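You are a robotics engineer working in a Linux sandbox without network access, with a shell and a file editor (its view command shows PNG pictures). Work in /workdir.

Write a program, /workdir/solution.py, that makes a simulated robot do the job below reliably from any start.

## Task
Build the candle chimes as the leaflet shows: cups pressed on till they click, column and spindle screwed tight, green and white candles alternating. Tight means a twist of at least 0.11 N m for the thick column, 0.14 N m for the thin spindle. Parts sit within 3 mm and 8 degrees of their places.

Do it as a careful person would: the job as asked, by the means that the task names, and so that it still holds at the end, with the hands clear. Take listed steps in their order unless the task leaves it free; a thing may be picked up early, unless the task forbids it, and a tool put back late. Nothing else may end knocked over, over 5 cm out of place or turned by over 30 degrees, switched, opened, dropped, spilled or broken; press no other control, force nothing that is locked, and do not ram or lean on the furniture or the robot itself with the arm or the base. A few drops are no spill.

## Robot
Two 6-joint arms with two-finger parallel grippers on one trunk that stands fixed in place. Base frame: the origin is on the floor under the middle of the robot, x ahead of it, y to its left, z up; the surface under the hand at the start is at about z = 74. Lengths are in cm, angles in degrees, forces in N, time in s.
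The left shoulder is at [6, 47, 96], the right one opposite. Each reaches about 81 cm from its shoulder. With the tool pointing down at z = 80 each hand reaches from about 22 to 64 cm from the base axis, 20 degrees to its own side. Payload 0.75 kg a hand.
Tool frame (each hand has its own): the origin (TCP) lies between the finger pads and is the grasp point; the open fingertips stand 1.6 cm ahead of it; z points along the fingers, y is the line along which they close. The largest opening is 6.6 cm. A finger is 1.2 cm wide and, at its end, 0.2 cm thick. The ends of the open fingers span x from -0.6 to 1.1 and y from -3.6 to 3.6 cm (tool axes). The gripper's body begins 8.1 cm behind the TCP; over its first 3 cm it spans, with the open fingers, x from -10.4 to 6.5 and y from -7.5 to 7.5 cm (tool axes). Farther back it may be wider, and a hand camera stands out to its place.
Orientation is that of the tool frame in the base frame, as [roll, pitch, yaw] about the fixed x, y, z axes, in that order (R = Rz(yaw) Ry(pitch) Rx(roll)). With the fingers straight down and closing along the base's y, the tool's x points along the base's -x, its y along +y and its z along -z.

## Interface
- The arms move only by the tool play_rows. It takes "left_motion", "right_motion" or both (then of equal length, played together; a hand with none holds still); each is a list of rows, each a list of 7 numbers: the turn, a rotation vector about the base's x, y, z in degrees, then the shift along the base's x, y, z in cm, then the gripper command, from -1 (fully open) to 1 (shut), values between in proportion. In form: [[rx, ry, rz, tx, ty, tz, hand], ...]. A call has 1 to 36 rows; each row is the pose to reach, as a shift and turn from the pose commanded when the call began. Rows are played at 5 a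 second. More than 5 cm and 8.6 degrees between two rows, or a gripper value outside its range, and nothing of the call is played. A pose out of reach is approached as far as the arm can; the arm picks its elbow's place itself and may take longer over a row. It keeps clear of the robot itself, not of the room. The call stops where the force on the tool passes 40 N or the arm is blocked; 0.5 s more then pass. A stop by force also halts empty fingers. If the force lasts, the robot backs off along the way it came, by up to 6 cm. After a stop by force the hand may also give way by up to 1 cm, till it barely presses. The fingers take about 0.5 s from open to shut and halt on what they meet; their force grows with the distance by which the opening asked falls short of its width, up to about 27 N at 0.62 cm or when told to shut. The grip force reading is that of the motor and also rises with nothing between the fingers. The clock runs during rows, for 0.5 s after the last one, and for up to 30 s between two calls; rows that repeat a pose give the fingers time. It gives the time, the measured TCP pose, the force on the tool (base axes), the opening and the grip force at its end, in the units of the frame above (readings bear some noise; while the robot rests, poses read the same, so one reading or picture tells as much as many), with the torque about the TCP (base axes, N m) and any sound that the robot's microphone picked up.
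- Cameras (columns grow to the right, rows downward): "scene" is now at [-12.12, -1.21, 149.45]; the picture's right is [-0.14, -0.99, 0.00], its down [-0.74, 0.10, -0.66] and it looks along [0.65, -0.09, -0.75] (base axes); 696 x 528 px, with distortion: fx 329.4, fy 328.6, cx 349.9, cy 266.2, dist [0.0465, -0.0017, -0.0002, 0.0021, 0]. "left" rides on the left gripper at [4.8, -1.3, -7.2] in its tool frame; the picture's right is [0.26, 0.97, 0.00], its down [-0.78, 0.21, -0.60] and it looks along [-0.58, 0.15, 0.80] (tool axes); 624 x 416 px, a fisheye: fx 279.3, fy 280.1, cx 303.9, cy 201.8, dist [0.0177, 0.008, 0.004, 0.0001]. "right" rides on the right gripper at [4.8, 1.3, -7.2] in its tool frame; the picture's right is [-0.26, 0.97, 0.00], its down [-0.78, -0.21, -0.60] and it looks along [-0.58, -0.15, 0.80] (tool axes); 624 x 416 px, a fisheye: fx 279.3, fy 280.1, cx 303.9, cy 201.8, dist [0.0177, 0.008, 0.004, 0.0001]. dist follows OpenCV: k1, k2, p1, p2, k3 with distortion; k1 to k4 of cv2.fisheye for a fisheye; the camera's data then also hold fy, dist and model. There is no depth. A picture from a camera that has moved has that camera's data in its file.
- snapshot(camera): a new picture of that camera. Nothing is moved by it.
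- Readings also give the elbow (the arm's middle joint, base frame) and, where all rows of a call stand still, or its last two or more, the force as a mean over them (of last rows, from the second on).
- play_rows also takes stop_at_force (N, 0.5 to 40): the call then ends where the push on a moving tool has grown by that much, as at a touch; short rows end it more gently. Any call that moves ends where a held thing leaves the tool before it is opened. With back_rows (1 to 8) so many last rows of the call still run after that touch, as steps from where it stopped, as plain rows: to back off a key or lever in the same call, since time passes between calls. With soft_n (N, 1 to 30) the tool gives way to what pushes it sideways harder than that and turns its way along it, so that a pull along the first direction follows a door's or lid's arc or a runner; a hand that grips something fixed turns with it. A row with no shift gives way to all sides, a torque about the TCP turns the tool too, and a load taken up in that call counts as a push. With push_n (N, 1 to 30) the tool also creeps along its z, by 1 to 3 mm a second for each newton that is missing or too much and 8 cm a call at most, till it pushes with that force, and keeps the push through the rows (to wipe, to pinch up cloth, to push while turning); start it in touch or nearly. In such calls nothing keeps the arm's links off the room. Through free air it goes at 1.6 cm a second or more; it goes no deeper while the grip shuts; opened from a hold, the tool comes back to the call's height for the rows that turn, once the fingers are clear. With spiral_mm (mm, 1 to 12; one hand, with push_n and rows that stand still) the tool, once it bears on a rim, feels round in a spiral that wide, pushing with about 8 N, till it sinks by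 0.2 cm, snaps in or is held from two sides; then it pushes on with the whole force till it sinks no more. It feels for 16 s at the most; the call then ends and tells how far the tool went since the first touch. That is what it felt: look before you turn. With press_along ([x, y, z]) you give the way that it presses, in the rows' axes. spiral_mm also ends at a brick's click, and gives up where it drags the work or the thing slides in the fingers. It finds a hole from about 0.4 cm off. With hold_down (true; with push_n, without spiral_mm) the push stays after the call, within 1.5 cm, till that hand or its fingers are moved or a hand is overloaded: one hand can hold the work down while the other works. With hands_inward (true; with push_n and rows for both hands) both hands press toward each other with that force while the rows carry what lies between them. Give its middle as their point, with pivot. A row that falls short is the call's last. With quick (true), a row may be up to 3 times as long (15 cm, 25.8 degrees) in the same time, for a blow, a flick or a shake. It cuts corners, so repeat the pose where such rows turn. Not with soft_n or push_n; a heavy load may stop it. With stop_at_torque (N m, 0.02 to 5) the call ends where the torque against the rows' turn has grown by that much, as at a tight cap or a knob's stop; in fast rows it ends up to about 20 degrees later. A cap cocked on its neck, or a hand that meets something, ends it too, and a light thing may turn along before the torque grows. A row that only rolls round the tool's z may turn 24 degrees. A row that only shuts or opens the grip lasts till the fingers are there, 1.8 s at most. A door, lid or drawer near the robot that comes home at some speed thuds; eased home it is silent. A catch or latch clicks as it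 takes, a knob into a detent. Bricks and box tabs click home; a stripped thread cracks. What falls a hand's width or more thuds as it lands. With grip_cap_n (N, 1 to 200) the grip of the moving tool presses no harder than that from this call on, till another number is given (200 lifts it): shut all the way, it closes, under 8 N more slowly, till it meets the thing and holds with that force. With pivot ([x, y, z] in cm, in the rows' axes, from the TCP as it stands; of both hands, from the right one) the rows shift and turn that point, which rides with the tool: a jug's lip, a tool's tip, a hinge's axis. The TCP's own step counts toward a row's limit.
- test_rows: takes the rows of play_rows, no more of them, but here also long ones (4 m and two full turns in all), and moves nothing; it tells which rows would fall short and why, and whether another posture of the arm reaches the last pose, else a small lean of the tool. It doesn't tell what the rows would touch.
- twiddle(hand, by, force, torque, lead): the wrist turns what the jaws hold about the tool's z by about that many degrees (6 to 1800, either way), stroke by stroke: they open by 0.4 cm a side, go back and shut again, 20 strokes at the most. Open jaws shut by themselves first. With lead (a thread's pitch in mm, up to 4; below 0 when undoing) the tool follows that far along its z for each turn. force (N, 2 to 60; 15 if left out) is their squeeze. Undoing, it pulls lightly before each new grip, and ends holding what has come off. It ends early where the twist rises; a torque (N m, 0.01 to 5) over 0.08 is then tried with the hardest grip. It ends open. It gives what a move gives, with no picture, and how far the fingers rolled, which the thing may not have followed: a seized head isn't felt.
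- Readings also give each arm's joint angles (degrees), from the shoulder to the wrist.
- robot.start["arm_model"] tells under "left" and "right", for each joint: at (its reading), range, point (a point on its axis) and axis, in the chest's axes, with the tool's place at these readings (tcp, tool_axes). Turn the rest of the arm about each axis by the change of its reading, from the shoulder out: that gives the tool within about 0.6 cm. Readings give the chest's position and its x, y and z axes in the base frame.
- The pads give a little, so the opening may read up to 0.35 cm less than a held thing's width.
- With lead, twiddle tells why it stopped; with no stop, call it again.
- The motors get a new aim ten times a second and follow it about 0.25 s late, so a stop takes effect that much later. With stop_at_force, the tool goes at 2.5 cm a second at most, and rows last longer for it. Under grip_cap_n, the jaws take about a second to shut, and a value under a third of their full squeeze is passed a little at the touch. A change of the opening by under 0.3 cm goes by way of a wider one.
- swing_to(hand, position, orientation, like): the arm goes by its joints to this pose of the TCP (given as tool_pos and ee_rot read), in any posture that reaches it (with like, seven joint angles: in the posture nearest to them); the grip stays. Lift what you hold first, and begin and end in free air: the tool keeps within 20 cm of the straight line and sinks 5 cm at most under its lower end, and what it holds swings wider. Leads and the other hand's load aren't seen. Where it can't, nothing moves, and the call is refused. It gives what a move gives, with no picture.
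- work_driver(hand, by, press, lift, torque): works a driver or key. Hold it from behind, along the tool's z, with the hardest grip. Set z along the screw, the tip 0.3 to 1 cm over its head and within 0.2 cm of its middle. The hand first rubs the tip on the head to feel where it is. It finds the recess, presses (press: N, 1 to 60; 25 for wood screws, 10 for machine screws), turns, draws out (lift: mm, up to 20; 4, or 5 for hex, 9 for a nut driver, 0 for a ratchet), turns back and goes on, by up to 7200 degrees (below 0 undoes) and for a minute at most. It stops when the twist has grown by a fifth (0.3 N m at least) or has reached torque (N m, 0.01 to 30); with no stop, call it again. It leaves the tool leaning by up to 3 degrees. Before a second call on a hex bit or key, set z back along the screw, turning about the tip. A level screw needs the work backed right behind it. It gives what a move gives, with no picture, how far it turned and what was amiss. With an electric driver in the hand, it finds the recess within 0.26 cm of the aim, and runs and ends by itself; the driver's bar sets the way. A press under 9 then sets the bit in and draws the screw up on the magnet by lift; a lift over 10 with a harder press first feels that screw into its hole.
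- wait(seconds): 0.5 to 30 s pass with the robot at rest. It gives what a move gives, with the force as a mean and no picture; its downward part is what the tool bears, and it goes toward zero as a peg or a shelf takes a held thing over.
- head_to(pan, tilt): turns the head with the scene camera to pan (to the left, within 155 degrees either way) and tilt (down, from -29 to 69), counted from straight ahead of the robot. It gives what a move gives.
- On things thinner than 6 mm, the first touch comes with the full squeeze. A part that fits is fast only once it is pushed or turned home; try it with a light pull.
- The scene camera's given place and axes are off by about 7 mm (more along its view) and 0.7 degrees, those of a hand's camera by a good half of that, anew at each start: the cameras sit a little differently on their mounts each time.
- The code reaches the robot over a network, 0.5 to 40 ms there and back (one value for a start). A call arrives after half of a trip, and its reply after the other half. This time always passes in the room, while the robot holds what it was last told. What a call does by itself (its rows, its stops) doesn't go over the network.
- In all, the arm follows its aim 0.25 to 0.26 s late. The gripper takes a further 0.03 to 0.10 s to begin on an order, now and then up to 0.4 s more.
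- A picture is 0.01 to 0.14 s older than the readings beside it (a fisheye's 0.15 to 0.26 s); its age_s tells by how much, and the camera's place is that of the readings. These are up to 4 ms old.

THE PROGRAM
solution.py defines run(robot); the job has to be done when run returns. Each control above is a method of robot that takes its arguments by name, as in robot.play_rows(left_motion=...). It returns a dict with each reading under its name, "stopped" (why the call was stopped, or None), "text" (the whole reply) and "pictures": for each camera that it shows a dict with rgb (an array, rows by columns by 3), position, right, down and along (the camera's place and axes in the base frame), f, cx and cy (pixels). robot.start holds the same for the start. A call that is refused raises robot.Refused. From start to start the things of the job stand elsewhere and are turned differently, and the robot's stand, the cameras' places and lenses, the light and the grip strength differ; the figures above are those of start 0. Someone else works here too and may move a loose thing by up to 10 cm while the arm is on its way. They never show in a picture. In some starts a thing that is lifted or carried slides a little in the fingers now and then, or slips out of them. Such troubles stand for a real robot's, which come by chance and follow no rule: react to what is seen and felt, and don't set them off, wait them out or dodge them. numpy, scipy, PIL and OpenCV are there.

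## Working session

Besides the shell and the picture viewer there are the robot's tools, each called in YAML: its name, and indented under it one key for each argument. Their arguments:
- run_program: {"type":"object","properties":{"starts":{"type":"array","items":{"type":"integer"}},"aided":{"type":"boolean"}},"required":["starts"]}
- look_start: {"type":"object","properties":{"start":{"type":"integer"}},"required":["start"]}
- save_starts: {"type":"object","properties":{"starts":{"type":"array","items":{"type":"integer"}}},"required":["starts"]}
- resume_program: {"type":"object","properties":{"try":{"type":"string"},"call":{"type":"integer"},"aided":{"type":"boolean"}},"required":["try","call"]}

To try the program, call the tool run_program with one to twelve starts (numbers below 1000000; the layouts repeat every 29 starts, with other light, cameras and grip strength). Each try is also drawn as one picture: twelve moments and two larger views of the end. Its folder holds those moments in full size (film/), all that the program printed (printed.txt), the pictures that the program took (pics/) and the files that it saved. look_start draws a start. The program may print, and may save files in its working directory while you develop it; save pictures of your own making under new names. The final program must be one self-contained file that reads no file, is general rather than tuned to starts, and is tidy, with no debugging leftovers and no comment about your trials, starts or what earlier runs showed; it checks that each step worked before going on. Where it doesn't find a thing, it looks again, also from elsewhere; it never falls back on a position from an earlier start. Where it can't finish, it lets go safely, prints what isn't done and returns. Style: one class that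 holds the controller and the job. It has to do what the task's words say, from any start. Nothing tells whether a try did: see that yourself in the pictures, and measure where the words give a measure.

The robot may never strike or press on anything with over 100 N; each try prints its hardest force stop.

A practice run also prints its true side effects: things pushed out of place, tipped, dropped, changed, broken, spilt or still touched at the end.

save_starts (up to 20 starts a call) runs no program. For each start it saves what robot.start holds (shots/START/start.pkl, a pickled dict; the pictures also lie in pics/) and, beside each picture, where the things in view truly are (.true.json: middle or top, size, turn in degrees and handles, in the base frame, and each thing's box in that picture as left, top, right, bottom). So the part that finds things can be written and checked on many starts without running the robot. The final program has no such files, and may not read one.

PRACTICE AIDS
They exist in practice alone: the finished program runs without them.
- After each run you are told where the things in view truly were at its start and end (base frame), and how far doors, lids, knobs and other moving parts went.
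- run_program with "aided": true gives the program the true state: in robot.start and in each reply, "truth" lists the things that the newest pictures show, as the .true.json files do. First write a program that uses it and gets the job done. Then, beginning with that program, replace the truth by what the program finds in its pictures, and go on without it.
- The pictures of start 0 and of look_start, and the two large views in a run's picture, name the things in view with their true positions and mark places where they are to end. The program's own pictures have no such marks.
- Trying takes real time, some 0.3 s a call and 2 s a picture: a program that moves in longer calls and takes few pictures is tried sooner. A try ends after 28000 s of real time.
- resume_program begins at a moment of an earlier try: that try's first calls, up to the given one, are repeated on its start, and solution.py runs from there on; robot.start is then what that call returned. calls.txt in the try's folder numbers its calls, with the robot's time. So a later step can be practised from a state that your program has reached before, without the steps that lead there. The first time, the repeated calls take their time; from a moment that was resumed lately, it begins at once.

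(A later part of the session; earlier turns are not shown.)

```bash
cd /workdir; sed -n 330,610p src/a_head.py; cat src/b_filter.py
```

```text
        x, y = x * scale, y * scale
    else:
        x, y = x / z, y / z
        square = x * x + y * y
        scale = np.polyval([k[4], k[1], k[0], 1], square) + 2 * (k[2] * y + k[3] * x)
        x, y = x * scale + k[3] * square, y * scale + k[2] * square
    return np.stack([x, y], -1) * view.focal + view.centre


def on_level(view, pixels, height):
    """Where the lines of sight through these pixels meet a level plane."""
    undistort = cv2.fisheye.undistortPoints if view.fisheye else cv2.undistortPoints
    flat = ((np.asarray(pixels, float) - view.centre) / view.focal).reshape(-1, 1, 2)
    flat = undistort(np.ascontiguousarray(flat), np.eye(3), view.dist).reshape(-1, 2)
    rays = np.c_[flat, np.ones(len(flat))] @ view.pose[:3, :3].T
    length = (height - view.pose[2, 3]) / np.minimum(rays[:, 2], -1e-3)
    return view.pose[:3, 3] + rays * length[:, None]


def in_frame(view, points):
    pixels = project(view, points)
    inside = ((pixels > 3) & (pixels < np.array(view.rgb.shape[1::-1]) - 4)).all(1)
    if view.fisheye:
        inside &= np.linalg.norm(pixels - view.centre, axis=1) < 1.1 * view.focal[0]
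    return inside & ((points - view.pose[:3, 3]) @ view.pose[:3, 2] > 0)


def hidden(view, points, solids):
    """Which points lie behind one of the (shape, pose) pairs."""
    result = np.zeros(len(points), bool)
    for solid, place in solids:
        back = inverse(place)
        local, eye = np.float32(carry(back, points)), np.float32(carry(back, view.pose[:3, 3]))
        sight = eye - local
        nearest = np.clip(((solid.middle - local) * sight).sum(1) / (sight ** 2).sum(1), 0, 1)
        miss = np.linalg.norm(local + nearest[:, None] * sight - solid.middle, axis=1)
        near = np.flatnonzero(~result & (miss < solid.radius))
        if len(near):
            normals, depths = solid.slices[..., :3], solid.slices[..., 3]
            here = (local[near] @ normals.reshape(-1, 3).T).reshape(len(near), -1, 18) - depths
            there = normals @ eye - depths
            crossing = here / (here - there + np.float32(1e-9))
            enter = np.where(here > 0, np.where(there > 0, 9, crossing), 0).max(2)
            leave = np.where((there > 0) & (here <= 0), crossing, 1).min(2)
            result[near] = (enter < leave).any(1)
    return result


def outline(view, solid, place, others=()):
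    """The edges of a shape that show in a view, or None if too few do."""
    sight = carry(inverse(place), view.pose[:3, 3]) - solid.points
    front_a, front_b = (solid.face_a * sight).sum(1) > 0, (solid.face_b * sight).sum(1) > 0
    index = np.flatnonzero((front_a != front_b) | (solid.crease & front_a))
    index = index[~hidden(view, carry(place, solid.points[index]), [(solid, place)])]
    total = len(index)
    index = index[in_frame(view, carry(place, solid.points[index]))]
    index = index[~hidden(view, carry(place, solid.points[index]), others)]
    if len(index) < 8:
        return None
    points, rim = solid.points[index], (front_a != front_b)[index]
    pixels = project(view, carry(place, points))
    tangent = (project(view, carry(place, points + 0.1 * solid.along[index])) - pixels) * 10
    outward = project(view, carry(place, points + 0.02 * (solid.face_a + solid.face_b)[index]))
    normals = unit(tangent)[:, ::-1] * [1, -1]
    normals *= np.where(((outward - pixels) * normals).sum(1) < 0, -1, 1)[:, None]
    weights = np.minimum(np.linalg.norm(tangent, axis=1), 8) * np.where(rim, 0.2, 0.1)
    return SimpleNamespace(points=points, pixels=pixels, normals=normals, weights=weights,
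                           rim=rim, share=len(index) / total)


def sample(image, pixels):
    return cv2.remap(image, np.float32(pixels), None, cv2.INTER_LINEAR)


def slopes(view, pixels, normals, blur):
    """How fast the colour changes across and along an edge, for rows of pixels."""
    if blur not in view.slopes:
        mix = np.float32([[0.3, 0.59, 0.11], [0.4, 0.4, -0.8], [0.8, -0.8, 0]])
        smooth = cv2.GaussianBlur(cv2.transform(np.float32(view.rgb), mix), (0, 0), 0.6 * blur)
        view.slopes[blur] = [cv2.Sobel(smooth, -1, x, 1 - x, scale=blur ** 0.7 / 8) for x in (1, 0)]
    by_x, by_y = (sample(image, pixels) for image in view.slopes[blur])
    x, y = np.float32(normals.T[:, :, None, None])
    return (np.sqrt(np.einsum("ijk,ijk->ij", slope, slope))
            for slope in (by_x * x + by_y * y, by_x * y - by_y * x))


def pixel_motion(view, points, place):
    """The pixels of a shape's points, and how they move with each of the six parts of a twist."""
    world = carry(place, points)
    pixels = project(view, world)
    by_shift = np.stack([project(view, world + 1e-3 * e) - pixels for e in np.eye(3)], 2) * 1e3
    by_turn = np.radians(np.cross((world - place[:3, 3])[:, None], by_shift))
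    return pixels, np.concatenate([by_turn, by_shift], 2)


def likely_twists(view, edges, place, spread, count):
    """Tries a grid over the twists that the covariance allows; gives the best and its pitch."""
    pick = np.searchsorted(np.cumsum(edges.weights), np.linspace(0, edges.weights.sum(), 102)[1:-1])
    pixels, motion = pixel_motion(view, edges.points[pick], place)
    normals = edges.normals[pick]
    root = np.linalg.cholesky(spread + 1e-9 * np.eye(6))
    _, sizes, ways = np.linalg.svd(np.einsum("ni,nij->nj", normals, motion) @ root / 10, False)
    if sizes[0] < 0.9:
        return [np.zeros(6)], 1.5
    pitch = 1.5
    while np.prod(2 * np.floor(3 * sizes / pitch) + 1) > 5000:
        pitch *= 1.1
    grid = np.meshgrid(*[np.arange(-n, n + 1) * pitch / max(size, 1e-6)
                         for n, size in zip(np.floor(3 * sizes / pitch), sizes)])
    grid = np.stack(grid, -1).reshape(-1, 6)
    grid = grid[(grid ** 2).sum(1) < 12]
    twists = grid @ ways @ root.T
    moved = pixels[:, None] + (motion @ twists.T).transpose(0, 2, 1)
    across, along = slopes(view, moved, normals, 2 if pitch < 2.5 else 4)
    score = ((across ** 2 - along ** 2) / (across ** 2 + along ** 2 + 40)).mean(0)
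    score -= 0.004 * (grid ** 2).sum(1)
    best = []
    while len(best) < count and score.max() > (best[0][0] - 0.08 if best else -1):
        k = score.argmax()
        best.append((score[k], twists[k]))
        score[np.linalg.norm((grid - grid[k]) * sizes, axis=1) < 2.1 * pitch] = -9
    return [twist for _, twist in best], pitch


def nearest_edges(view, pixels, normals, width, room, contrast):
    """For each point of an outline, how far the nearest edge in the picture is, and how clear."""
    steps = np.arange(-int(2.5 * width) - 2, int(2.5 * width) + 3)
    across, along = slopes(view, pixels[:, None] + normals[:, None] * steps[:, None], normals, 1)
    before, peak, after = across[:, :-2], across[:, 1:-1], across[:, 2:]
    bend = np.minimum(before - 2 * peak + after, -1e-6)
    offset = steps[1:-1] + np.clip(0.5 * (before - after) / bend, -0.5, 0.5)
    strength = np.maximum(peak - along[:, 1:-1], 0)
    clear = strength ** 2 / (strength ** 2 + contrast ** 2) * (peak >= before) * (peak > after)
    clear *= (offset > room[0][:, None]) & (offset < room[1][:, None])
    best = np.argmax(clear * (1 + 0.15 * np.log1p(strength)) * np.exp(-(offset / width) ** 2 / 2), 1)
    rows = np.arange(len(pixels))
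    return offset[rows, best], clear[rows, best]


def refine(view, solid, place, spread, others, twist, widths):
    """Pulls a shape onto the picture's edges, from a first twist and with narrowing reach."""
    for step, width in enumerate(widths):
        if step % 3 == 0:
            edges = outline(view, solid, nudged(place, twist), others)
            if edges is None:
                return None
            normals, tangents = np.float32(edges.normals), np.float32(edges.normals[:, ::-1] * [1, -1])
            apart, aside = (way @ np.float32(edges.pixels.T) for way in (normals, tangents))
            apart, aside = apart - np.diag(apart)[:, None], aside - np.diag(aside)[:, None]
            beside = (abs(aside) < 3) & (abs(normals @ normals.T) > 0.85)
            inner = np.where(beside & (apart < -0.7), apart, -99).max(1)
            outer = np.where(beside & (apart > 0.7), apart, 99).min(1)
            weights = edges.weights * np.where(np.minimum(-inner, outer) < 2.8, 0.4 * (outer > 20), 1)
        pixels, motion = pixel_motion(view, edges.points, nudged(place, twist))
        slack = 2 * max(0, width - 1.5)
        offset, clear = nearest_edges(view, pixels, edges.normals, width,
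                                      (inner / 2 - slack, outer / 2 + slack), solid.contrast)
        rows = np.einsum("ni,nij->nj", edges.normals, motion)
        wanted = offset + rows @ twist
        for _ in range(3):
            trust = weights * clear / (1 + ((wanted - rows @ twist) / (0.6 * width)) ** 2)
            trust *= 2.0 / width ** 2
            information, pull = rows.T @ (rows * trust[:, None]), rows.T @ (trust * wanted)
            twist = np.linalg.solve(np.eye(6) + spread @ information, spread @ pull)
    matched = weights @ (clear * (abs(wanted - rows @ twist) < 1.2))
    return SimpleNamespace(twist=twist, pose=nudged(place, twist), information=information,
                           pull=pull, score=matched / (weights.sum() + 1), edges=edges,
                           surprise=twist @ np.linalg.solve(spread + 1e-9 * np.eye(6), twist))


def fit_shape(view, solid, place, spread, others=(), tries=3):
    """The best fit of a shape near a pose whose error has this covariance; None if out of sight."""
    edges = outline(view, solid, place, others)
    if edges is None:
        return None
    twists, pitch = likely_twists(view, edges, place, spread, tries)
    widths = np.geomspace(1.5 * pitch, 1.2, 6 if pitch < 2.5 else 9)
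    fits = [refine(view, solid, place, spread, others, twist, widths) for twist in twists]
    return max(filter(None, fits), key=lambda fit: fit.score - 0.003 * fit.surprise, default=None)


def wax_colour(view, fit):
    """Whether a fitted candle is green or white; None if it looks like brass or wood."""
    points = fit.edges.points[fit.edges.rim] * [0.5, 0.5, 1]
    red, green, blue = np.median(sample(view.rgb, project(view, carry(fit.pose, points))[None])[0], 0)
    return "green" if green > 1.3 * red else "white" if blue > 0.45 * red else None


MAP_ORIGIN, MAP_SCALE, MAP_SIZE = np.array([14.0, -78.0]), 4, (284, 568)
MAP_POINTS = np.dstack([*np.meshgrid(*(MAP_ORIGIN[k] + np.arange(MAP_SIZE[k]) / MAP_SCALE for k in (0, 1))),
                        np.full(MAP_SIZE[::-1], TABLE)])


def ramp(values, low, high):
    return np.float32(np.clip((values - low) / (high - low), 0, 1))


def table_maps(view, seen):
    """The picture laid flat on the table, as maps of how strongly each material shows."""
    points = MAP_POINTS.reshape(-1, 3)
    seen = seen * in_frame(view, points).reshape(MAP_SIZE[::-1])
    smooth = cv2.GaussianBlur(np.float32(view.rgb) + 2, (0, 0), 1.0 if view.fisheye else 0.3)
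    flat = sample(smooth, project(view, points).reshape(*seen.shape, 2)) + 0.01
    middle = np.r_[flat[(seen > 0.5) & (abs(MAP_POINTS - [42, -5, TABLE]) < [18, 48, 1]).all(2)], [[1, 1, 1]]]
    middle = middle[middle[:, 2] > 0.65 * np.percentile(middle[:, 2], 90)]
    red, green, blue = np.moveaxis(flat / np.median(middle, 0), 2, 0)
    around = cv2.medianBlur(np.uint8(np.clip(green, 0, 2) * 120), 35) / 120 + 0.01
    warm, leaf = ramp(blue / red, 0.88, 0.55), ramp(green / red, 1.1, 1.3)
    pale = ramp(np.minimum(red - 0.5, blue), 0.3, 0.45)
    uneven = cv2.morphologyEx(ramp(abs(green / around - 1), 0.06, 0.2), cv2.MORPH_CLOSE, np.ones((5, 5)))
    paper = (green > 1.33) & (warm < 0.3) & (seen > 0.5) & (MAP_POINTS[..., 0] > 50)
    paper = cv2.morphologyEx(np.uint8(paper), cv2.MORPH_OPEN, np.ones((11, 11)))
    seen = np.float32(seen)
    if paper.sum() > 60 * MAP_SCALE ** 2:
        leaflet = cv2.convexHull(cv2.findNonZero(paper))
        cv2.polylines(cv2.fillConvexPoly(seen, leaflet, 0), [leaflet], True, 0, 5)
    return dict(seen=seen, bare=(green > 0.62) & (warm < 0.3), green=leaf, striker=np.maximum(warm, leaf),
                brass=warm * (1 - 0.5 * pale), wood=warm * ramp(blue / red, 0.1, 0.4),
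                white=ramp(red / around, 1.08, 1.3) * (1 - warm), steel=uneven * (1 - 2 * np.maximum(warm, leaf)))


def table_top(bare):
    """The least and greatest x and y of the table, from a map of where it is bare."""
    def extent(profile, places):
        return places[np.convolve(profile > 0.5, np.ones(17), "same") > 16][[0, -1]] + [-1, 1]

    xs, ys = MAP_POINTS[0, :, 0], MAP_POINTS[:, 0, 1]
    depth = extent(bare[abs(ys + 5) < 50].mean(0) * (xs > 22), xs)
    return np.c_[depth, extent(bare[:, abs(xs - depth[0] - 4) < 3].mean(1), ys)]


def silhouette(view, solid, place, corner=(0, 0), size=MAP_SIZE):
    """The part of the table that a shape hides, in a window of the maps."""
    eye, corners = view.pose[:3, 3], carry(place, solid.corners)
    stretch = (eye[2] - TABLE) / np.maximum(eye[2] - corners[..., 2:], 0.2)
    cells = (eye[:2] + (corners - eye)[..., :2] * stretch - MAP_ORIGIN) * MAP_SCALE - corner
    mask = np.zeros((size[1] * 3, size[0] * 3), np.float32)
    for piece in np.int32(cells * 3 + 1.5):
        cv2.fillConvexPoly(mask, cv2.convexHull(piece), 1)
    return cv2.resize(mask, size, interpolation=cv2.INTER_AREA)


def resting(solid, spot, yaw=0, roll=0):
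    """The pose of a shape that lies on the table with its middle over a spot."""
    turn = spin(EZ, yaw) @ spin(EX, roll)
    lowest = carry(turn, solid.corners)[..., 2].min()
    return pose([*(spot[:2] - carry(turn, solid.middle)[:2]), TABLE - lowest]) @ turn


def overlap(view, solid, place, material, seen, reach):
    """Slides a silhouette over a map by up to reach cells; gives its best match and that pose."""
    half = int(1.5 * solid.radius * MAP_SCALE) + 8
    middle = on_level(view, project(view, carry(place, solid.middle[None])), TABLE)[0, :2]
    cell = np.clip(np.round((middle - MAP_ORIGIN) * MAP_SCALE), 0, np.subtract(MAP_SIZE, 1))
    inside = silhouette(view, solid, place, cell - half, (2 * half + 1,) * 2)
    around = cv2.dilate(np.float32(inside > 0.2), cv2.getStructuringElement(cv2.MORPH_ELLIPSE, (13, 13)))
    material, seen = (cv2.getRectSubPix(image, (2 * (half + reach) + 1,) * 2, cell.tolist())
                      for image in (material, seen))
    shared, shown, found = (cv2.matchTemplate(image, mask, cv2.TM_CCORR) for image, mask in (
        (material * seen, inside), (seen, inside ** 2), (material ** 2 * seen, around)))
    whole = (inside ** 2).sum() + 1
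    match = 2 * shared / (shown + found + 0.25 * (whole - shown)) * (shown > 0.35 * whole)
    _, best, _, at = cv2.minMaxLoc(match)
    shrink = 1 - (carry(place, solid.middle)[2] - TABLE) / (view.pose[2, 3] - TABLE)
    return best, pose([*np.subtract(at, reach) / MAP_SCALE * shrink, 0]) @ place


def sightings(view, solid, material, seen, attitudes):
    """For each patch of a material, the pose of a shape that explains it best."""
    spread = max(0.6, 0.4 * solid.radius) * MAP_SCALE
    density = cv2.GaussianBlur(material * seen, (0, 0), spread)
    peaks = (density > 0.1) & (density == cv2.dilate(density, np.ones((7, 7))))
    result = []
    for cell in cv2.connectedComponentsWithStats(np.uint8(peaks))[3][1:]:
        spot = cell / MAP_SCALE + MAP_ORIGIN
        if not view.fisheye or np.linalg.norm(spot - view.pose[:2, 3]) < 1.8 * (view.pose[2, 3] - TABLE):
            match, place = max((overlap(view, solid, resting(solid, spot, *attitude), material, seen,
                                        int(2 * spread)) for attitude in attitudes), key=lambda pair: pair[0])
            if match > 0.4:
                result.append(place)
    return result


class ChimesBuilder:
    """The robot's picture of the table, the control of its arms, and the steps of the leaflet."""

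    def __init__(self, robot):
        self.robot = robot
        self.reading = robot.start
        self.errors = np.zeros(0)
        self.covariance = np.zeros((0, 0))
        self.head_slots = self.new_slots([0.6] * 3 + [0.7] * 3)
        self.arms = [self.new_arm("left", -1), self.new_arm("right", 1)]
        self.kit = [self.new_thing(kind, k) for kind in PARTS for k in range(PARTS[kind].count)]
        self.foot = self.kit[0]
        self.seats = []
        self.clicks = 0
        self.mirages = []
        self.surveyed = False
        self.table = None
        self.work_place = None

    # ---- The filter: errors of arms and cameras, poses of things ----

    def new_slots(self, deviations):
        first = len(self.errors)
        slots = np.arange(first, first + len(deviations))
        self.errors = np.pad(self.errors, (0, len(slots)))
        self.covariance = np.pad(self.covariance, (0, len(slots)))
        self.covariance[slots, slots] = np.square(deviations)
        return slots

    def forget(self, slots, deviations):
        self.covariance[slots, :] = self.covariance[:, slots] = 0
        self.covariance[slots, slots] = np.square(deviations)

    def new_arm(self, name, side):
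        shoulder = np.add(self.reading["chest position"], self.reading["arm_model"][name]["point"][1])
        arm = SimpleNamespace(name=name, side=side, shoulder=pose(shoulder), aim=None,
                              in_step=False, opening=FULL_OPENING, parked=0, trail=np.zeros((2, 6)))
        # Errors of the joints' zeros, their sag under load, the arm's stand, the camera's mount,
        # and a remainder at the tool that fades as the arm moves on.
        arm.deviations = np.r_[1.5, 0.7, 1.0, 3.0, 3.0, 3.0, 0, 0.04, 0.08, 0, 0.3, 0,
                               [0.4] * 3, [0.5] * 3, [0.3] * 3, [0.35] * 3, [0.15] * 3, [0.06] * 3]
        arm.slots = self.new_slots(arm.deviations)
        arm.mount = pose((4.81, 1.27 * side, -7.22))
        picture = self.robot.start["pictures"][name]
        arm.mount[:3, :3] = (inverse(self.read_pose(arm)) @ self.given_pose(picture))[:3, :3]
        return arm

    def new_thing(self, kind, number):
        """A thing is found once it has been sighted, and sure once a hand has seen it closely."""
        thing = SimpleNamespace(name=f"{kind} {number + 1}", kind=kind, **vars(PARTS[kind]),
                                shape=SHAPES[kind], slots=self.new_slots(np.zeros(6)), parent=None,
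                                local=np.eye(4), found=False, sure=False, turned=False, seat=None,
                                tight=False, relays=0, misses=0)
        if kind == "candle":
            thing.material = ("green", "white")[number % 2]
        return thing

    @staticmethod
    def lineage(thing):
        """A thing and all the things that it rides on."""
        while hasattr(thing, "kind"):
            yield thing
            thing = thing.parent

    def riders(self, item):
        return [thing for thing in self.kit if thing.parent is item]

    @property
    def things(self):
        """The things whose places are known."""
        return [thing for thing in self.kit if all(item.found for item in self.lineage(thing))]

    def attach(self, thing, parent, place, deviations):
        """From now on the thing rides on this arm or thing (None: the table) at this pose."""
        thing.parent, thing.local = parent, inverse(self.where(parent)) @ place
        self.forget(thing.slots, deviations)

    def tie(self, thing, link):
        """A thing's pose was derived from other estimates and shares their errors."""
        self.covariance[thing.slots, :] += link @ self.covariance
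        self.covariance[:, thing.slots] += self.covariance @ link.T

    def loosen(self, thing, deviations):
        """Makes a thing's pose less certain; a held thing turns about the fingertips."""
        ways = lever(thing.local[:3, 3] - PINCH) if thing.parent in self.arms else np.eye(6)
        self.covariance[np.ix_(thing.slots, thing.slots)] += ways * np.square(deviations) @ ways.T

    def read_pose(self, arm):
        roll, pitch, yaw = self.reading[arm.name + "_ee_rot"]
        return pose(self.reading[arm.name + "_tool_pos"], EZ * yaw) @ spin(EY, pitch) @ spin(EX, roll)

    def opening(self, arm):
        return self.reading[arm.name + "_opening"]

    def read_joints(self, arm):
        return solve_joints(arm.side, inverse(arm.shoulder) @ self.read_pose(arm))

    @staticmethod
    def given_pose(picture):
        axes = np.array([picture["right"], picture["down"], picture["along"]], float).T
        return pose(picture["position"], turn_of(axes))

    def tool_pose(self, arm, joints, errors=None):
        """Where the tool truly is when the motors read these angles."""
        zeros, sag, stand, _, rest = (self.errors[arm.slots] if errors is None else errors).reshape(5, 6)
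        tool = link_poses(arm.side, joints + zeros + sag * weight_torques(joints))[-1]
        return nudged(nudged(arm.shoulder, stand) @ tool, rest)

    def joints_for(self, arm, tool):
        """What the motors read when the tool truly is at this pose."""
        zeros, sag, stand, _, rest = self.errors[arm.slots].reshape(5, 6)
        joints = solve_joints(arm.side, inverse(nudged(arm.shoulder, stand)) @ nudged(tool, -rest))
        return joints - zeros - sag * weight_torques(joints - zeros)

    def where(self, item):
        """The true pose of a thing, of a seat or of an arm's tool."""
        if item is None:
            return np.eye(4)
        if hasattr(item, "side"):
            return self.tool_pose(item, self.read_joints(item))
        return self.where(item.parent) @ item.local

    def middle(self, thing):
        return carry(self.where(thing), thing.shape.middle)

    def cloud(self, *things):
        return np.concatenate([np.zeros((0, 3))]
                              + [carry(self.where(thing), thing.shape.cloud) for thing in things])

    def camera_pose(self, view, errors):
        if view.arm is None:
            return nudged(view.given, errors)
        return self.tool_pose(view.arm, view.joints, errors) @ nudged(view.arm.mount, errors[18:24])

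    def sensitivity(self, function, slots, point):
        """How the twist about a point that rides on function(errors) follows each slot."""
        result = np.zeros((6, len(self.errors)))
        now = function(self.errors[slots])
        for slot, step in zip(slots, 0.02 * np.eye(len(slots))):
            change = function(self.errors[slots] + step) @ inverse(now)
            result[:, slot] = np.r_[turn_of(change), carry(change, point) - point] / 0.02
        return result

    def dependence(self, item, point):
        """How the twist about a point that rides on a thing or tool follows each slot."""
        if item is None:
            return np.zeros((6, len(self.errors)))
        if hasattr(item, "side"):
            joints = self.read_joints(item)
            return self.sensitivity(lambda e: self.tool_pose(item, joints, e), item.slots, point)
        base = self.where(item.parent)
        own = self.sensitivity(lambda e: base @ nudged(item.local, e), item.slots, point)
        return own + self.dependence(item.parent, point)

    def look(self, arm=None):
        """A new picture from an arm's camera, or from the head's."""
        name = arm.name if arm else "scene"
        return self.view_of(self.robot.snapshot(camera=name)["pictures"][name], arm)

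    def view_of(self, picture, arm):
        view = SimpleNamespace(
            arm=arm, rgb=picture["rgb"], given=self.given_pose(picture), slopes={},
            focal=np.array([picture["f"], picture["fy"]]), fisheye=picture["model"] == "fisheye",
            centre=np.array([picture["cx"], picture["cy"]]), dist=np.array(picture["dist"], float),
            slots=arm.slots if arm else self.head_slots, joints=arm and self.read_joints(arm))
        view.pose = self.camera_pose(view, self.errors[view.slots])
        return view

    def fingers(self, arm, margin=0.0):
        result = []
        for kind, side in (("finger", 0.5), ("thumb", -0.5)):
            solid = SimpleNamespace(**vars(SHAPES[kind]))
            solid.slices = solid.slices + np.float32([0, 0, 0, margin])
            solid.crease = np.zeros_like(solid.crease)
            result.append((solid, self.where(arm) @ pose(EY * side * self.opening(arm))))
        return result

    def screens(self, view, but=None):
        """Everything that may hide something in a view."""
        solids = [(thing.shape, self.where(thing)) for thing in self.things if thing is not but]
        return solids + (self.fingers(view.arm, 0.11) if view.arm else [])

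    def match(self, view, item, solid, place, others, tries=3):
        """Fits a shape that rides on a thing or tool, within what the filter holds possible."""
        point = place[:3, 3]
        link = self.dependence(item, point) - self.sensitivity(
            lambda e: self.camera_pose(view, e), view.slots, point)
        middle = carry(place, solid.middle)
        sight = middle - view.pose[:3, 3]
        noise = np.diag([0.25 ** 2] * 3 + [0.01 ** 2 + 0.001 ** 2 * sight @ sight] * 3)
        noise[3:, 3:] += np.outer(sight, sight) * (sight @ sight) * (0.001 / solid.radius) ** 2
        noise = lever(point - middle) @ noise @ lever(point - middle).T
        roughness = 25 if getattr(item, "material", "") == "wood" else 1
        spread = link @ self.covariance @ link.T + roughness * noise
        fit = fit_shape(view, solid, place, spread, others, tries)
        if fit:
            fit.link, fit.spread = link, spread
            fit.good = fit.score > 0.35 and fit.surprise < 30
            if fit.good and solid is SHAPES["candle"]:
                fit.good = wax_colour(view, fit) is not None
        return fit

    def learn(self, view, fit):
        """Corrects all estimates by a fit, if it is a good one."""
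        if fit and fit.good:
            gain = self.covariance @ fit.link.T @ np.linalg.inv(np.eye(6) + fit.information @ fit.spread)
            self.errors += gain @ fit.pull
            self.covariance -= gain @ fit.information @ fit.link @ self.covariance
            self.covariance = (self.covariance + self.covariance.T) / 2
            for thing in self.kit:
                thing.local = nudged(thing.local, self.errors[thing.slots])
                self.errors[thing.slots] = 0
            view.pose = self.camera_pose(view, self.errors[view.slots])
        return fit

    def track(self, view, thing):
        """Fits a thing where it should be, and a held one also where it may have slid to."""
        arguments = view, thing, thing.shape, self.where(thing), self.screens(view, thing)
        fit = self.match(*arguments)
        if fit and thing.parent in self.arms:
            firm = self.covariance.copy()
            self.unsettle(thing, 0.5)
            slid = self.match(*arguments)
            if slid and slid.good and (slid.score > fit.score + 0.06 or not fit.good):
                fit = slid
            else:
                self.covariance = firm
        return self.learn(view, fit)

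    def track_fingers(self, view):
        for k in (0, 1):
            pair = self.fingers(view.arm)
            self.learn(view, self.match(view, view.arm, *pair[k], [pair[1 - k]]))
```

```bash
cd /workdir; cat src/c_motion.py src/d_plan.py
```

```text
    # ---- Moving the arms ----

    @staticmethod
    def trail(arm, joints, way):
        """How far weight and friction keep the joints from their aim; way is -1, 0 or 1 for each."""
        load = weight_torques(joints)
        sag = np.array([0, 0.13, 0, 0, 0.03, 0]) + np.array([0, 0.167, 0.09, 0, 0.3, 0]) * load
        drag = np.array([0.16, 0.51, 0.15, 0.2, 0.22, 0.16]) + np.array([0, 0.083, 0.09, 0, 0, 0]) * abs(load)
        share = (np.asarray(way) + 1) / 2
        return sag - drag * way + arm.trail[0] * (1 - share) + arm.trail[1] * share

    def fade(self, arm, before):
        """What was learnt about the tool's error at one posture counts for less at another."""
        keep = np.exp(-np.abs(self.read_joints(arm) - before).sum() / 60)
        slots = arm.slots[-6:]
        self.errors[slots] *= keep
        self.covariance[slots, :] *= keep
        self.covariance[:, slots] *= keep
        self.covariance[slots, slots] += (1.1 - keep ** 2) * arm.deviations[-6:] ** 2

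    def load(self, arm):
        return next(iter(self.riders(arm)), None)

    def play(self, arm, aims, **options):
        """Sends joint aims as rows; tells whether they were all played."""
        aims, load = list(aims), self.load(arm)
        arm.parked = 0
        while aims:
            before, origin = self.read_joints(arm), link_poses(arm.side, arm.aim)[-1]
            count = 1
            while count < min(36, len(aims)) and np.abs(aims[count] - arm.aim)[[0, 3, 5]].sum() < 170:
                count += 1
            rows = [[*twist_between(origin, link_poses(arm.side, aim)[-1]).tolist(),
                     1 - 2 * arm.opening / FULL_OPENING] for aim in aims[:count]]
            self.reading = self.robot.play_rows(**{arm.name + "_motion": rows}, **options)
            arm.aim, aims = aims[count - 1], aims[count:]
            self.fade(arm, before)
            heard = str(self.reading.get("heard"))
            self.clicks += heard.count("snap") - heard.count("pop")
            cut_short = self.reading["stopped"] or "out of reach" in self.reading["text"]
            if cut_short:
                joints = self.read_joints(arm)
                arm.aim, arm.in_step = joints - self.trail(arm, joints, 0), False
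            if load and not arm.opening and self.opening(arm) < 0.15:
                self.lose(load)
                raise RuntimeError(f"{load.name} has left the fingers")
            if cut_short:
                return False
        return True

    def swing(self, arm, joints):
        """Goes to an aim given outright, so that later rows count from a known pose."""
        aim = joints - self.trail(arm, joints, 0)
        tool = arm.shoulder @ link_poses(arm.side, aim)[-1]
        angles = [heading(tool[2, :0:-1][1:]), -np.degrees(np.arcsin(tool[2, 0])), heading(tool[:2, 0])]
        self.reading = self.robot.swing_to(hand=arm.name, position=tool[:3, 3].tolist(),
                                           orientation=[float(a) for a in angles],
                                           like=np.insert(aim, 2, 0).tolist())
        arm.aim, arm.in_step = aim, True

    def follow(self, arm, path, free=True, rest=2, **options):
        """Leads the joints along a path with their friction made up for, then lets them rest."""
        path = np.array([self.read_joints(arm), *path])
        steps = np.diff(path, axis=0)
        ways = np.clip(steps * len(steps) / 0.08, -1, 1)
        aims = [joints - self.trail(arm, joints, way) for joints, way in zip(path, [ways[0], *ways])]
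        if np.abs(steps[0]).max() > 3:
            del aims[0]
        done = self.play(arm, self.in_rows(arm, aims + aims[-1:] * rest), **options)
        if done and free and rest:
            miss = np.clip(self.read_joints(arm) - path[-1], -0.5, 0.5)
            for row, way in enumerate((-1, 1)):
                arm.trail[row] += 0.25 * miss * (way * steps[-3:].sum(0) > 0.6) * (ways[-1] == way)
        return done

    @staticmethod
    def in_rows(arm, aims):
        """Puts more aims between those that are too far apart for one row."""
        result = [arm.aim]
        for aim in aims:
            last = result[-1]
            step = twist_between(link_poses(arm.side, last)[-1], link_poses(arm.side, aim)[-1])
            limit = 8.3 if np.abs(aim - last)[:5].max() > 1e-6 else 23.5
            turn = max(np.linalg.norm(step[:3]), *abs(aim - last))
            count = int(max(turn / limit, np.linalg.norm(step[3:]) / 4.8)) + 1
            result += [last + (aim - last) * (k + 1) / count for k in range(count)]
        return result[1:]

    def line(self, arm, goal, pace=1.0, **options):
        """Moves the tool straight to a true pose, by pace cm a row."""
        start = self.where(arm)
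        twist = twist_between(start, goal)
        count = int(max(np.linalg.norm(twist[3:]) / pace, np.linalg.norm(twist[:3]) / 5)) + 1
        return self.follow(arm, [self.joints_for(arm, nudged(start, twist * (k + 1) / count))
                                 for k in range(count)], **options)

    def settle(self, arm, goal, within=0.06, tries=5, pace=1.0):
        """Repeats a move until the tool has come to rest close to the goal."""
        for _ in range(tries):
            miss = twist_between(self.where(arm), goal)
            if np.linalg.norm(miss * [0.05, 0.05, 0.05, 1, 1, 0.5]) < within:
                break
            self.line(arm, goal, pace, rest=1)

    def travel(self, arm, goal):
        """Goes to a pose in free air by the lowest clear way, with the other arm out of the way."""
        self.park(self.arms[arm.side < 0])
        self.cross(arm, goal)

    def park(self, arm, aside=39):
        """Draws an arm back until its hand is at least so far to its own side."""
        if arm.parked < aside:
            tool = downward((26, -aside * arm.side, 104), 0)
            wrist = np.clip(self.read_joints(arm)[5], -100, 100) - self.joints_for(arm, tool)[5]
            self.cross(arm, tool @ spin(EZ, wrist * arm.side))
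            arm.parked = aside

    def cross(self, arm, goal):
        """Up, across and down; what turn of the wrist does not fit into that is made on the way."""
        def joints_at(tool, height):
            joints = self.joints_for(arm, raised(tool, height - tool[2, 3]))
            return np.clip(joints, JOINT_LOW - 3, JOINT_HIGH + 3)

        def is_clear(tool):
            return self.clearance(arm, tool, opening, points) > 2.2 and (
                load is None or box_distance(load.shape.bounds[None], tool @ load.local, points) > 2.2)

        if not arm.in_step:
            self.swing(arm, self.read_joints(arm))
        start, load = self.where(arm), self.load(arm)
        points, opening = self.obstacles(load), max(arm.opening, self.opening(arm))
        lowest = min(start[2, 3], goal[2, 3])
        for level in np.arange(lowest, 112, 1.5):
            heights = np.maximum(level, [start[2, 3], goal[2, 3]])
            first, last = joints_at(start, heights[0]), joints_at(goal, heights[1])
            rows = int(np.max(abs(last - first)[:5] / [2, 2.5, 4, 7, 7])) + 3
            extra = np.eye(6)[5] * (last - first - np.clip(last - first, -5 * rows, 5 * rows))
            shares = np.linspace(0, 1, rows)
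            way = [first + share * extra for share in np.linspace(0, 1, int(abs(extra[5]) / 22 + 0.9), False)]
            way += [first + extra + (share - np.sin(2 * np.pi * share) / 12) * (last - first - extra)
                    for share in shares]
            tools = [self.tool_pose(arm, joints) for joints in way]
            dip = heights.min() - min(tool[2, 3] for tool in tools)
            if dip < 0.5 * (1 + level - lowest) and all(map(is_clear, tools)):
                break
        up = [joints_at(start, z) for z in np.arange(heights[0], start[2, 3], -3)[::-1]]
        down = [joints_at(goal, z) for z in np.arange(goal[2, 3], heights[1], 2.5)[::-1]]
        if not self.follow(arm, up + way[1:] + down, rest=1):
            raise RuntimeError(f"the {arm.name} arm was stopped on its way")

    def rise(self, arm, height, pace=1.5):
        self.line(arm, raised(self.where(arm), height), pace, rest=1)

    def roll(self, arm, angle, **options):
        """Turns the last joint alone; a greater angle is clockwise from above."""
        if not arm.in_step and arm.opening:
            self.swing(arm, self.read_joints(arm))
        aim = np.r_[arm.aim[:5], angle * arm.side]
        return self.play(arm, self.in_rows(arm, [aim]), **options)

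    def grip(self, arm, opening, rows=2, **options):
        arm.opening = opening
        joints = self.read_joints(arm)
        self.play(arm, [joints - self.trail(arm, joints, 0)] * rows, **options)
        return self.opening(arm)

    # ---- Choosing grasps and places ----

    def obstacles(self, *but):
        """Points on all that a hand has to keep clear of."""
        plate = [(PLATE_EDGE + 0.5 - x, y, PLATE_TOP + 0.3) for x in (0, 3, 6, 9) for y in range(-60, 61)]
        bases = [carry(arm.shoulder @ spin(EZ, yaw), [6, 0, z]) for arm in self.arms
                 for yaw in range(-90, 91, 30) for z in range(-10, 7, 2)]
        things = [thing for thing in self.kit if (thing.found or self.riders(thing)) and thing not in but]
        return np.r_[plate, bases, self.cloud(*things)]

    def strain(self, arm, tool):
        """How awkward a pose is for the arm's joints; infinite if it is out of reach."""
        joints = self.joints_for(arm, tool)
        margins = np.minimum(joints - JOINT_LOW, JOINT_HIGH - joints)
        if margins.min() < 0 or np.linalg.norm((tool - arm.shoulder)[:2, 3]) < 15:
            return np.inf
        return (max(0, 66 - joints[2]) / 20) ** 2 + max(0, 1 - margins.min() / 8) + (joints[3] / 90) ** 2

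    def clearance(self, arm, tool, opening, points):
        links = link_poses(arm.side, self.joints_for(arm, tool))
        elbow, wrist = (carry(arm.shoulder, links[k][:3, 3]) for k in (2, 4))
        return min(box_distance(hand_boxes(opening), tool, points), line_distance(elbow, wrist, points) - 5)

    def effort(self, arm, tool, opening, rise, points):
        """How hard it is to come down to a pose from rise cm above it; infinite if impossible."""
        body, tips = carry(tool, BODY_CORNERS), fingertips(tool, opening)[:, 2].min()
        if (tips < TABLE - 0.2 or body[:, 2].min() < TABLE + 0.9
                or body[:, 0].max() > max(62, tool[0, 3] + 6) or body[:, 1].min() < min(-58, tool[1, 3] - 8)):
            return np.inf
        strain = max(self.strain(arm, tool), 0.5 * self.strain(arm, raised(tool, rise)))
        if strain == np.inf:
            return strain
        gap = min(self.clearance(arm, raised(tool, lift), opening, points[points[:, 2] > tips + 0.1])
                  for lift in (0, 2.5))
        return strain + (max(0, 1.4 - gap) / 0.6) ** 2 if gap > 0.15 else np.inf

    @staticmethod
    def grasps(thing, tilts=(-30, -15, 0, 10, 20, 30, 40, 47, 54), twists=(0,)):
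        """All ways to hold a thing, with the tool's pose in the thing's axes."""
        # With the fingers tilted back, the camera sees a slender part end-on and cannot tell its lean.
        slender = thing.kind in ("candle", "striker")
        for grip in thing.handles:
            for yaw, twist, tilt in itertools.product(grip.yaws, twists, tilts):
                slant = np.radians(abs(tilt))
                point = (grip.offset, 0, grip.height + 0.4 * np.cos(slant) + 0.5 * np.sin(slant))
                pinch = PINCH - 0.17 * EX * (thing.torque > 0 and tilt == 0 and not grip.penalty)
                yield SimpleNamespace(
                    pose=downward(point, yaw + twist, tilt) @ inverse(pose(pinch)), tilt=tilt,
                    width=grip.width, penalty=grip.penalty + (tilt / 45) ** 2 + (0.3 + 2.5 * slender) * (tilt < 0))

    def detour(self, arm, tool):
        """A small cost for bringing an arm out and for turning its wrist to a pose."""
        return 0.3 * (arm.parked > 0) + abs(self.joints_for(arm, tool)[5] - arm.aim[5]) / 900

    def picks(self, thing):
        """The possible ways to take a thing from where it is, as (effort, arm, grasp)."""
        place, top = self.where(thing), self.cloud(thing)[:, 2].max()
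        points, result = off_axis(place, self.obstacles(thing)), []
        for grasps in (self.grasps(thing), self.grasps(thing, range(-41, 55, 6), (-5, 0, 5))):
            for grasp, arm in itertools.product(grasps, self.arms):
                tool = place @ grasp.pose
                if abs(tool[2, 1]) < 0.35:
                    effort = self.effort(arm, tool, grasp.width + 1.6, top + 4 - tool[2, 3], points)
                    if effort < np.inf:
                        result.append((effort + grasp.penalty + self.detour(arm, tool), arm, grasp))
            result.sort(key=lambda way: way[0])
            if result and result[0][0] < 3:
                break
        return result

    def best_turn(self, arm, grasp, seat, points, memory):
        """The least effort of bringing a thing onto a seat, and the turn about the seat for it."""
        place, options = self.where(seat), []
        points = off_axis(place, points)
        for turn, penalty in seat.turns.items():
            tool = place @ spin(EZ, turn) @ grasp.pose
            key = (arm.side, grasp.width, *np.round(tool[:3].ravel(), 2))
            if key not in memory:
                memory[key] = self.effort(arm, tool, grasp.width + 0.9, seat.entry + 2, points)
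                if memory[key] < np.inf:
                    memory[key] += self.detour(arm, tool)
            options.append((memory[key] + penalty, turn))
        return min(options)

    def best_way(self, thing, picks, seat):
        """The best of these picks for bringing a thing onto a seat, as (effort, arm, grasp)."""
        points, memory, best = self.obstacles(thing), {}, (np.inf, None, None)
        for effort, arm, grasp in picks:
            effort += (grasp.tilt / 35) ** 2
            if abs(grasp.tilt) <= seat.tilt and effort < best[0] and not (seat.threaded and grasp.penalty):
                effort += 1.5 * self.best_turn(arm, grasp, seat, points, memory)[0]
                if effort < best[0]:
                    best = (effort, arm, grasp)
        return best

    def table_seats(self, thing, arms, next_arm):
        """Free places on the table, with penalties, where these arms may leave a thing for the next."""
        points = self.cloud(*[item for item in self.things if item is not thing])[:, :2]
        radius, foot, options = thing.shape.bounds[1, 0], self.where(self.foot)[:3, 3], []
        work_place = foot if self.work_place is None else self.work_place
        for x in np.arange(max(27, self.table[0, 0] + 2 + radius), 54, 2):
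            for y in range(-44, 41, 2):
                spot = np.array([x, y, TABLE])
                gap = min(np.linalg.norm(points - spot[:2], axis=1).min(),
                          line_distance(foot, work_place, spot[None]) - FOOT_RADIUS - 0.5) - radius
                if gap > 2:
                    first = min(self.span(arm, spot) for arm in arms)
                    options.append(((max(0, first - 56) / 7) ** 2 + (max(0, 6 - gap) / 3) ** 2
                                    + (max(0, self.span(next_arm, spot) - 48 - thing.tilt / 6) / 4) ** 2
                                    + np.linalg.norm(spot - self.middle(thing)) / 40, spot))
        chosen = []
        for penalty, spot in sorted(options, key=lambda option: option[0]):
            if len(chosen) < 6 and all(np.linalg.norm(spot - other) > 3.9 and penalty < least + 6
                                       for least, other in chosen):
                chosen.append((penalty, spot))
        return [(penalty, self.new_seat(thing.kind, None, spot)) for penalty, spot in chosen]

    @staticmethod
    def span(arm, point):
        return np.linalg.norm(point[:2] - arm.shoulder[:2, 3])

    def in_the_way(self, spot):
        """The things that the foot would meet if it slid to a spot."""
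        start = self.where(self.foot)[:2, 3]
        start = start + 2.5 * unit(spot[:2] - start)
        return [thing for thing in self.things if thing is not self.foot and thing.parent is None
                and line_distance(start, spot[:2], self.cloud(thing)[:, :2]) < FOOT_RADIUS + (1.5 if thing.entry else 0.7)]

    def choose_work_place(self):
        """Where both arms reach the foot best, without too much clearing of its way there."""
        def cost(spot, blocking):
            left, right = (self.span(arm, spot) for arm in self.arms)
            return ((max(0, min(left, right) - 52.5) / 1.6) ** 2 + (max(0, left - 52) / 3.5) ** 2
                    + (max(0, right - 54) / 4.5) ** 2 + sum(0.7 if thing.entry else np.inf for thing in blocking))

        here = self.where(self.foot)[:3, 3]
        nearest = max(30.5, self.table[0, 0] + FOOT_RADIUS - 0.5)
        spots = [np.array([x, y, TABLE]) for x in np.arange(nearest, 48, 1.5) for y in np.arange(-18, 19, 1.5)]
        options = [(cost(spot, self.in_the_way(spot)) + 0.8 + np.linalg.norm(spot - here) / 40, spot) for spot in spots]
        return min([(cost(here, []) + max(0, 29 - here[0]), here)] + options, key=lambda option: option[0])[1]
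```

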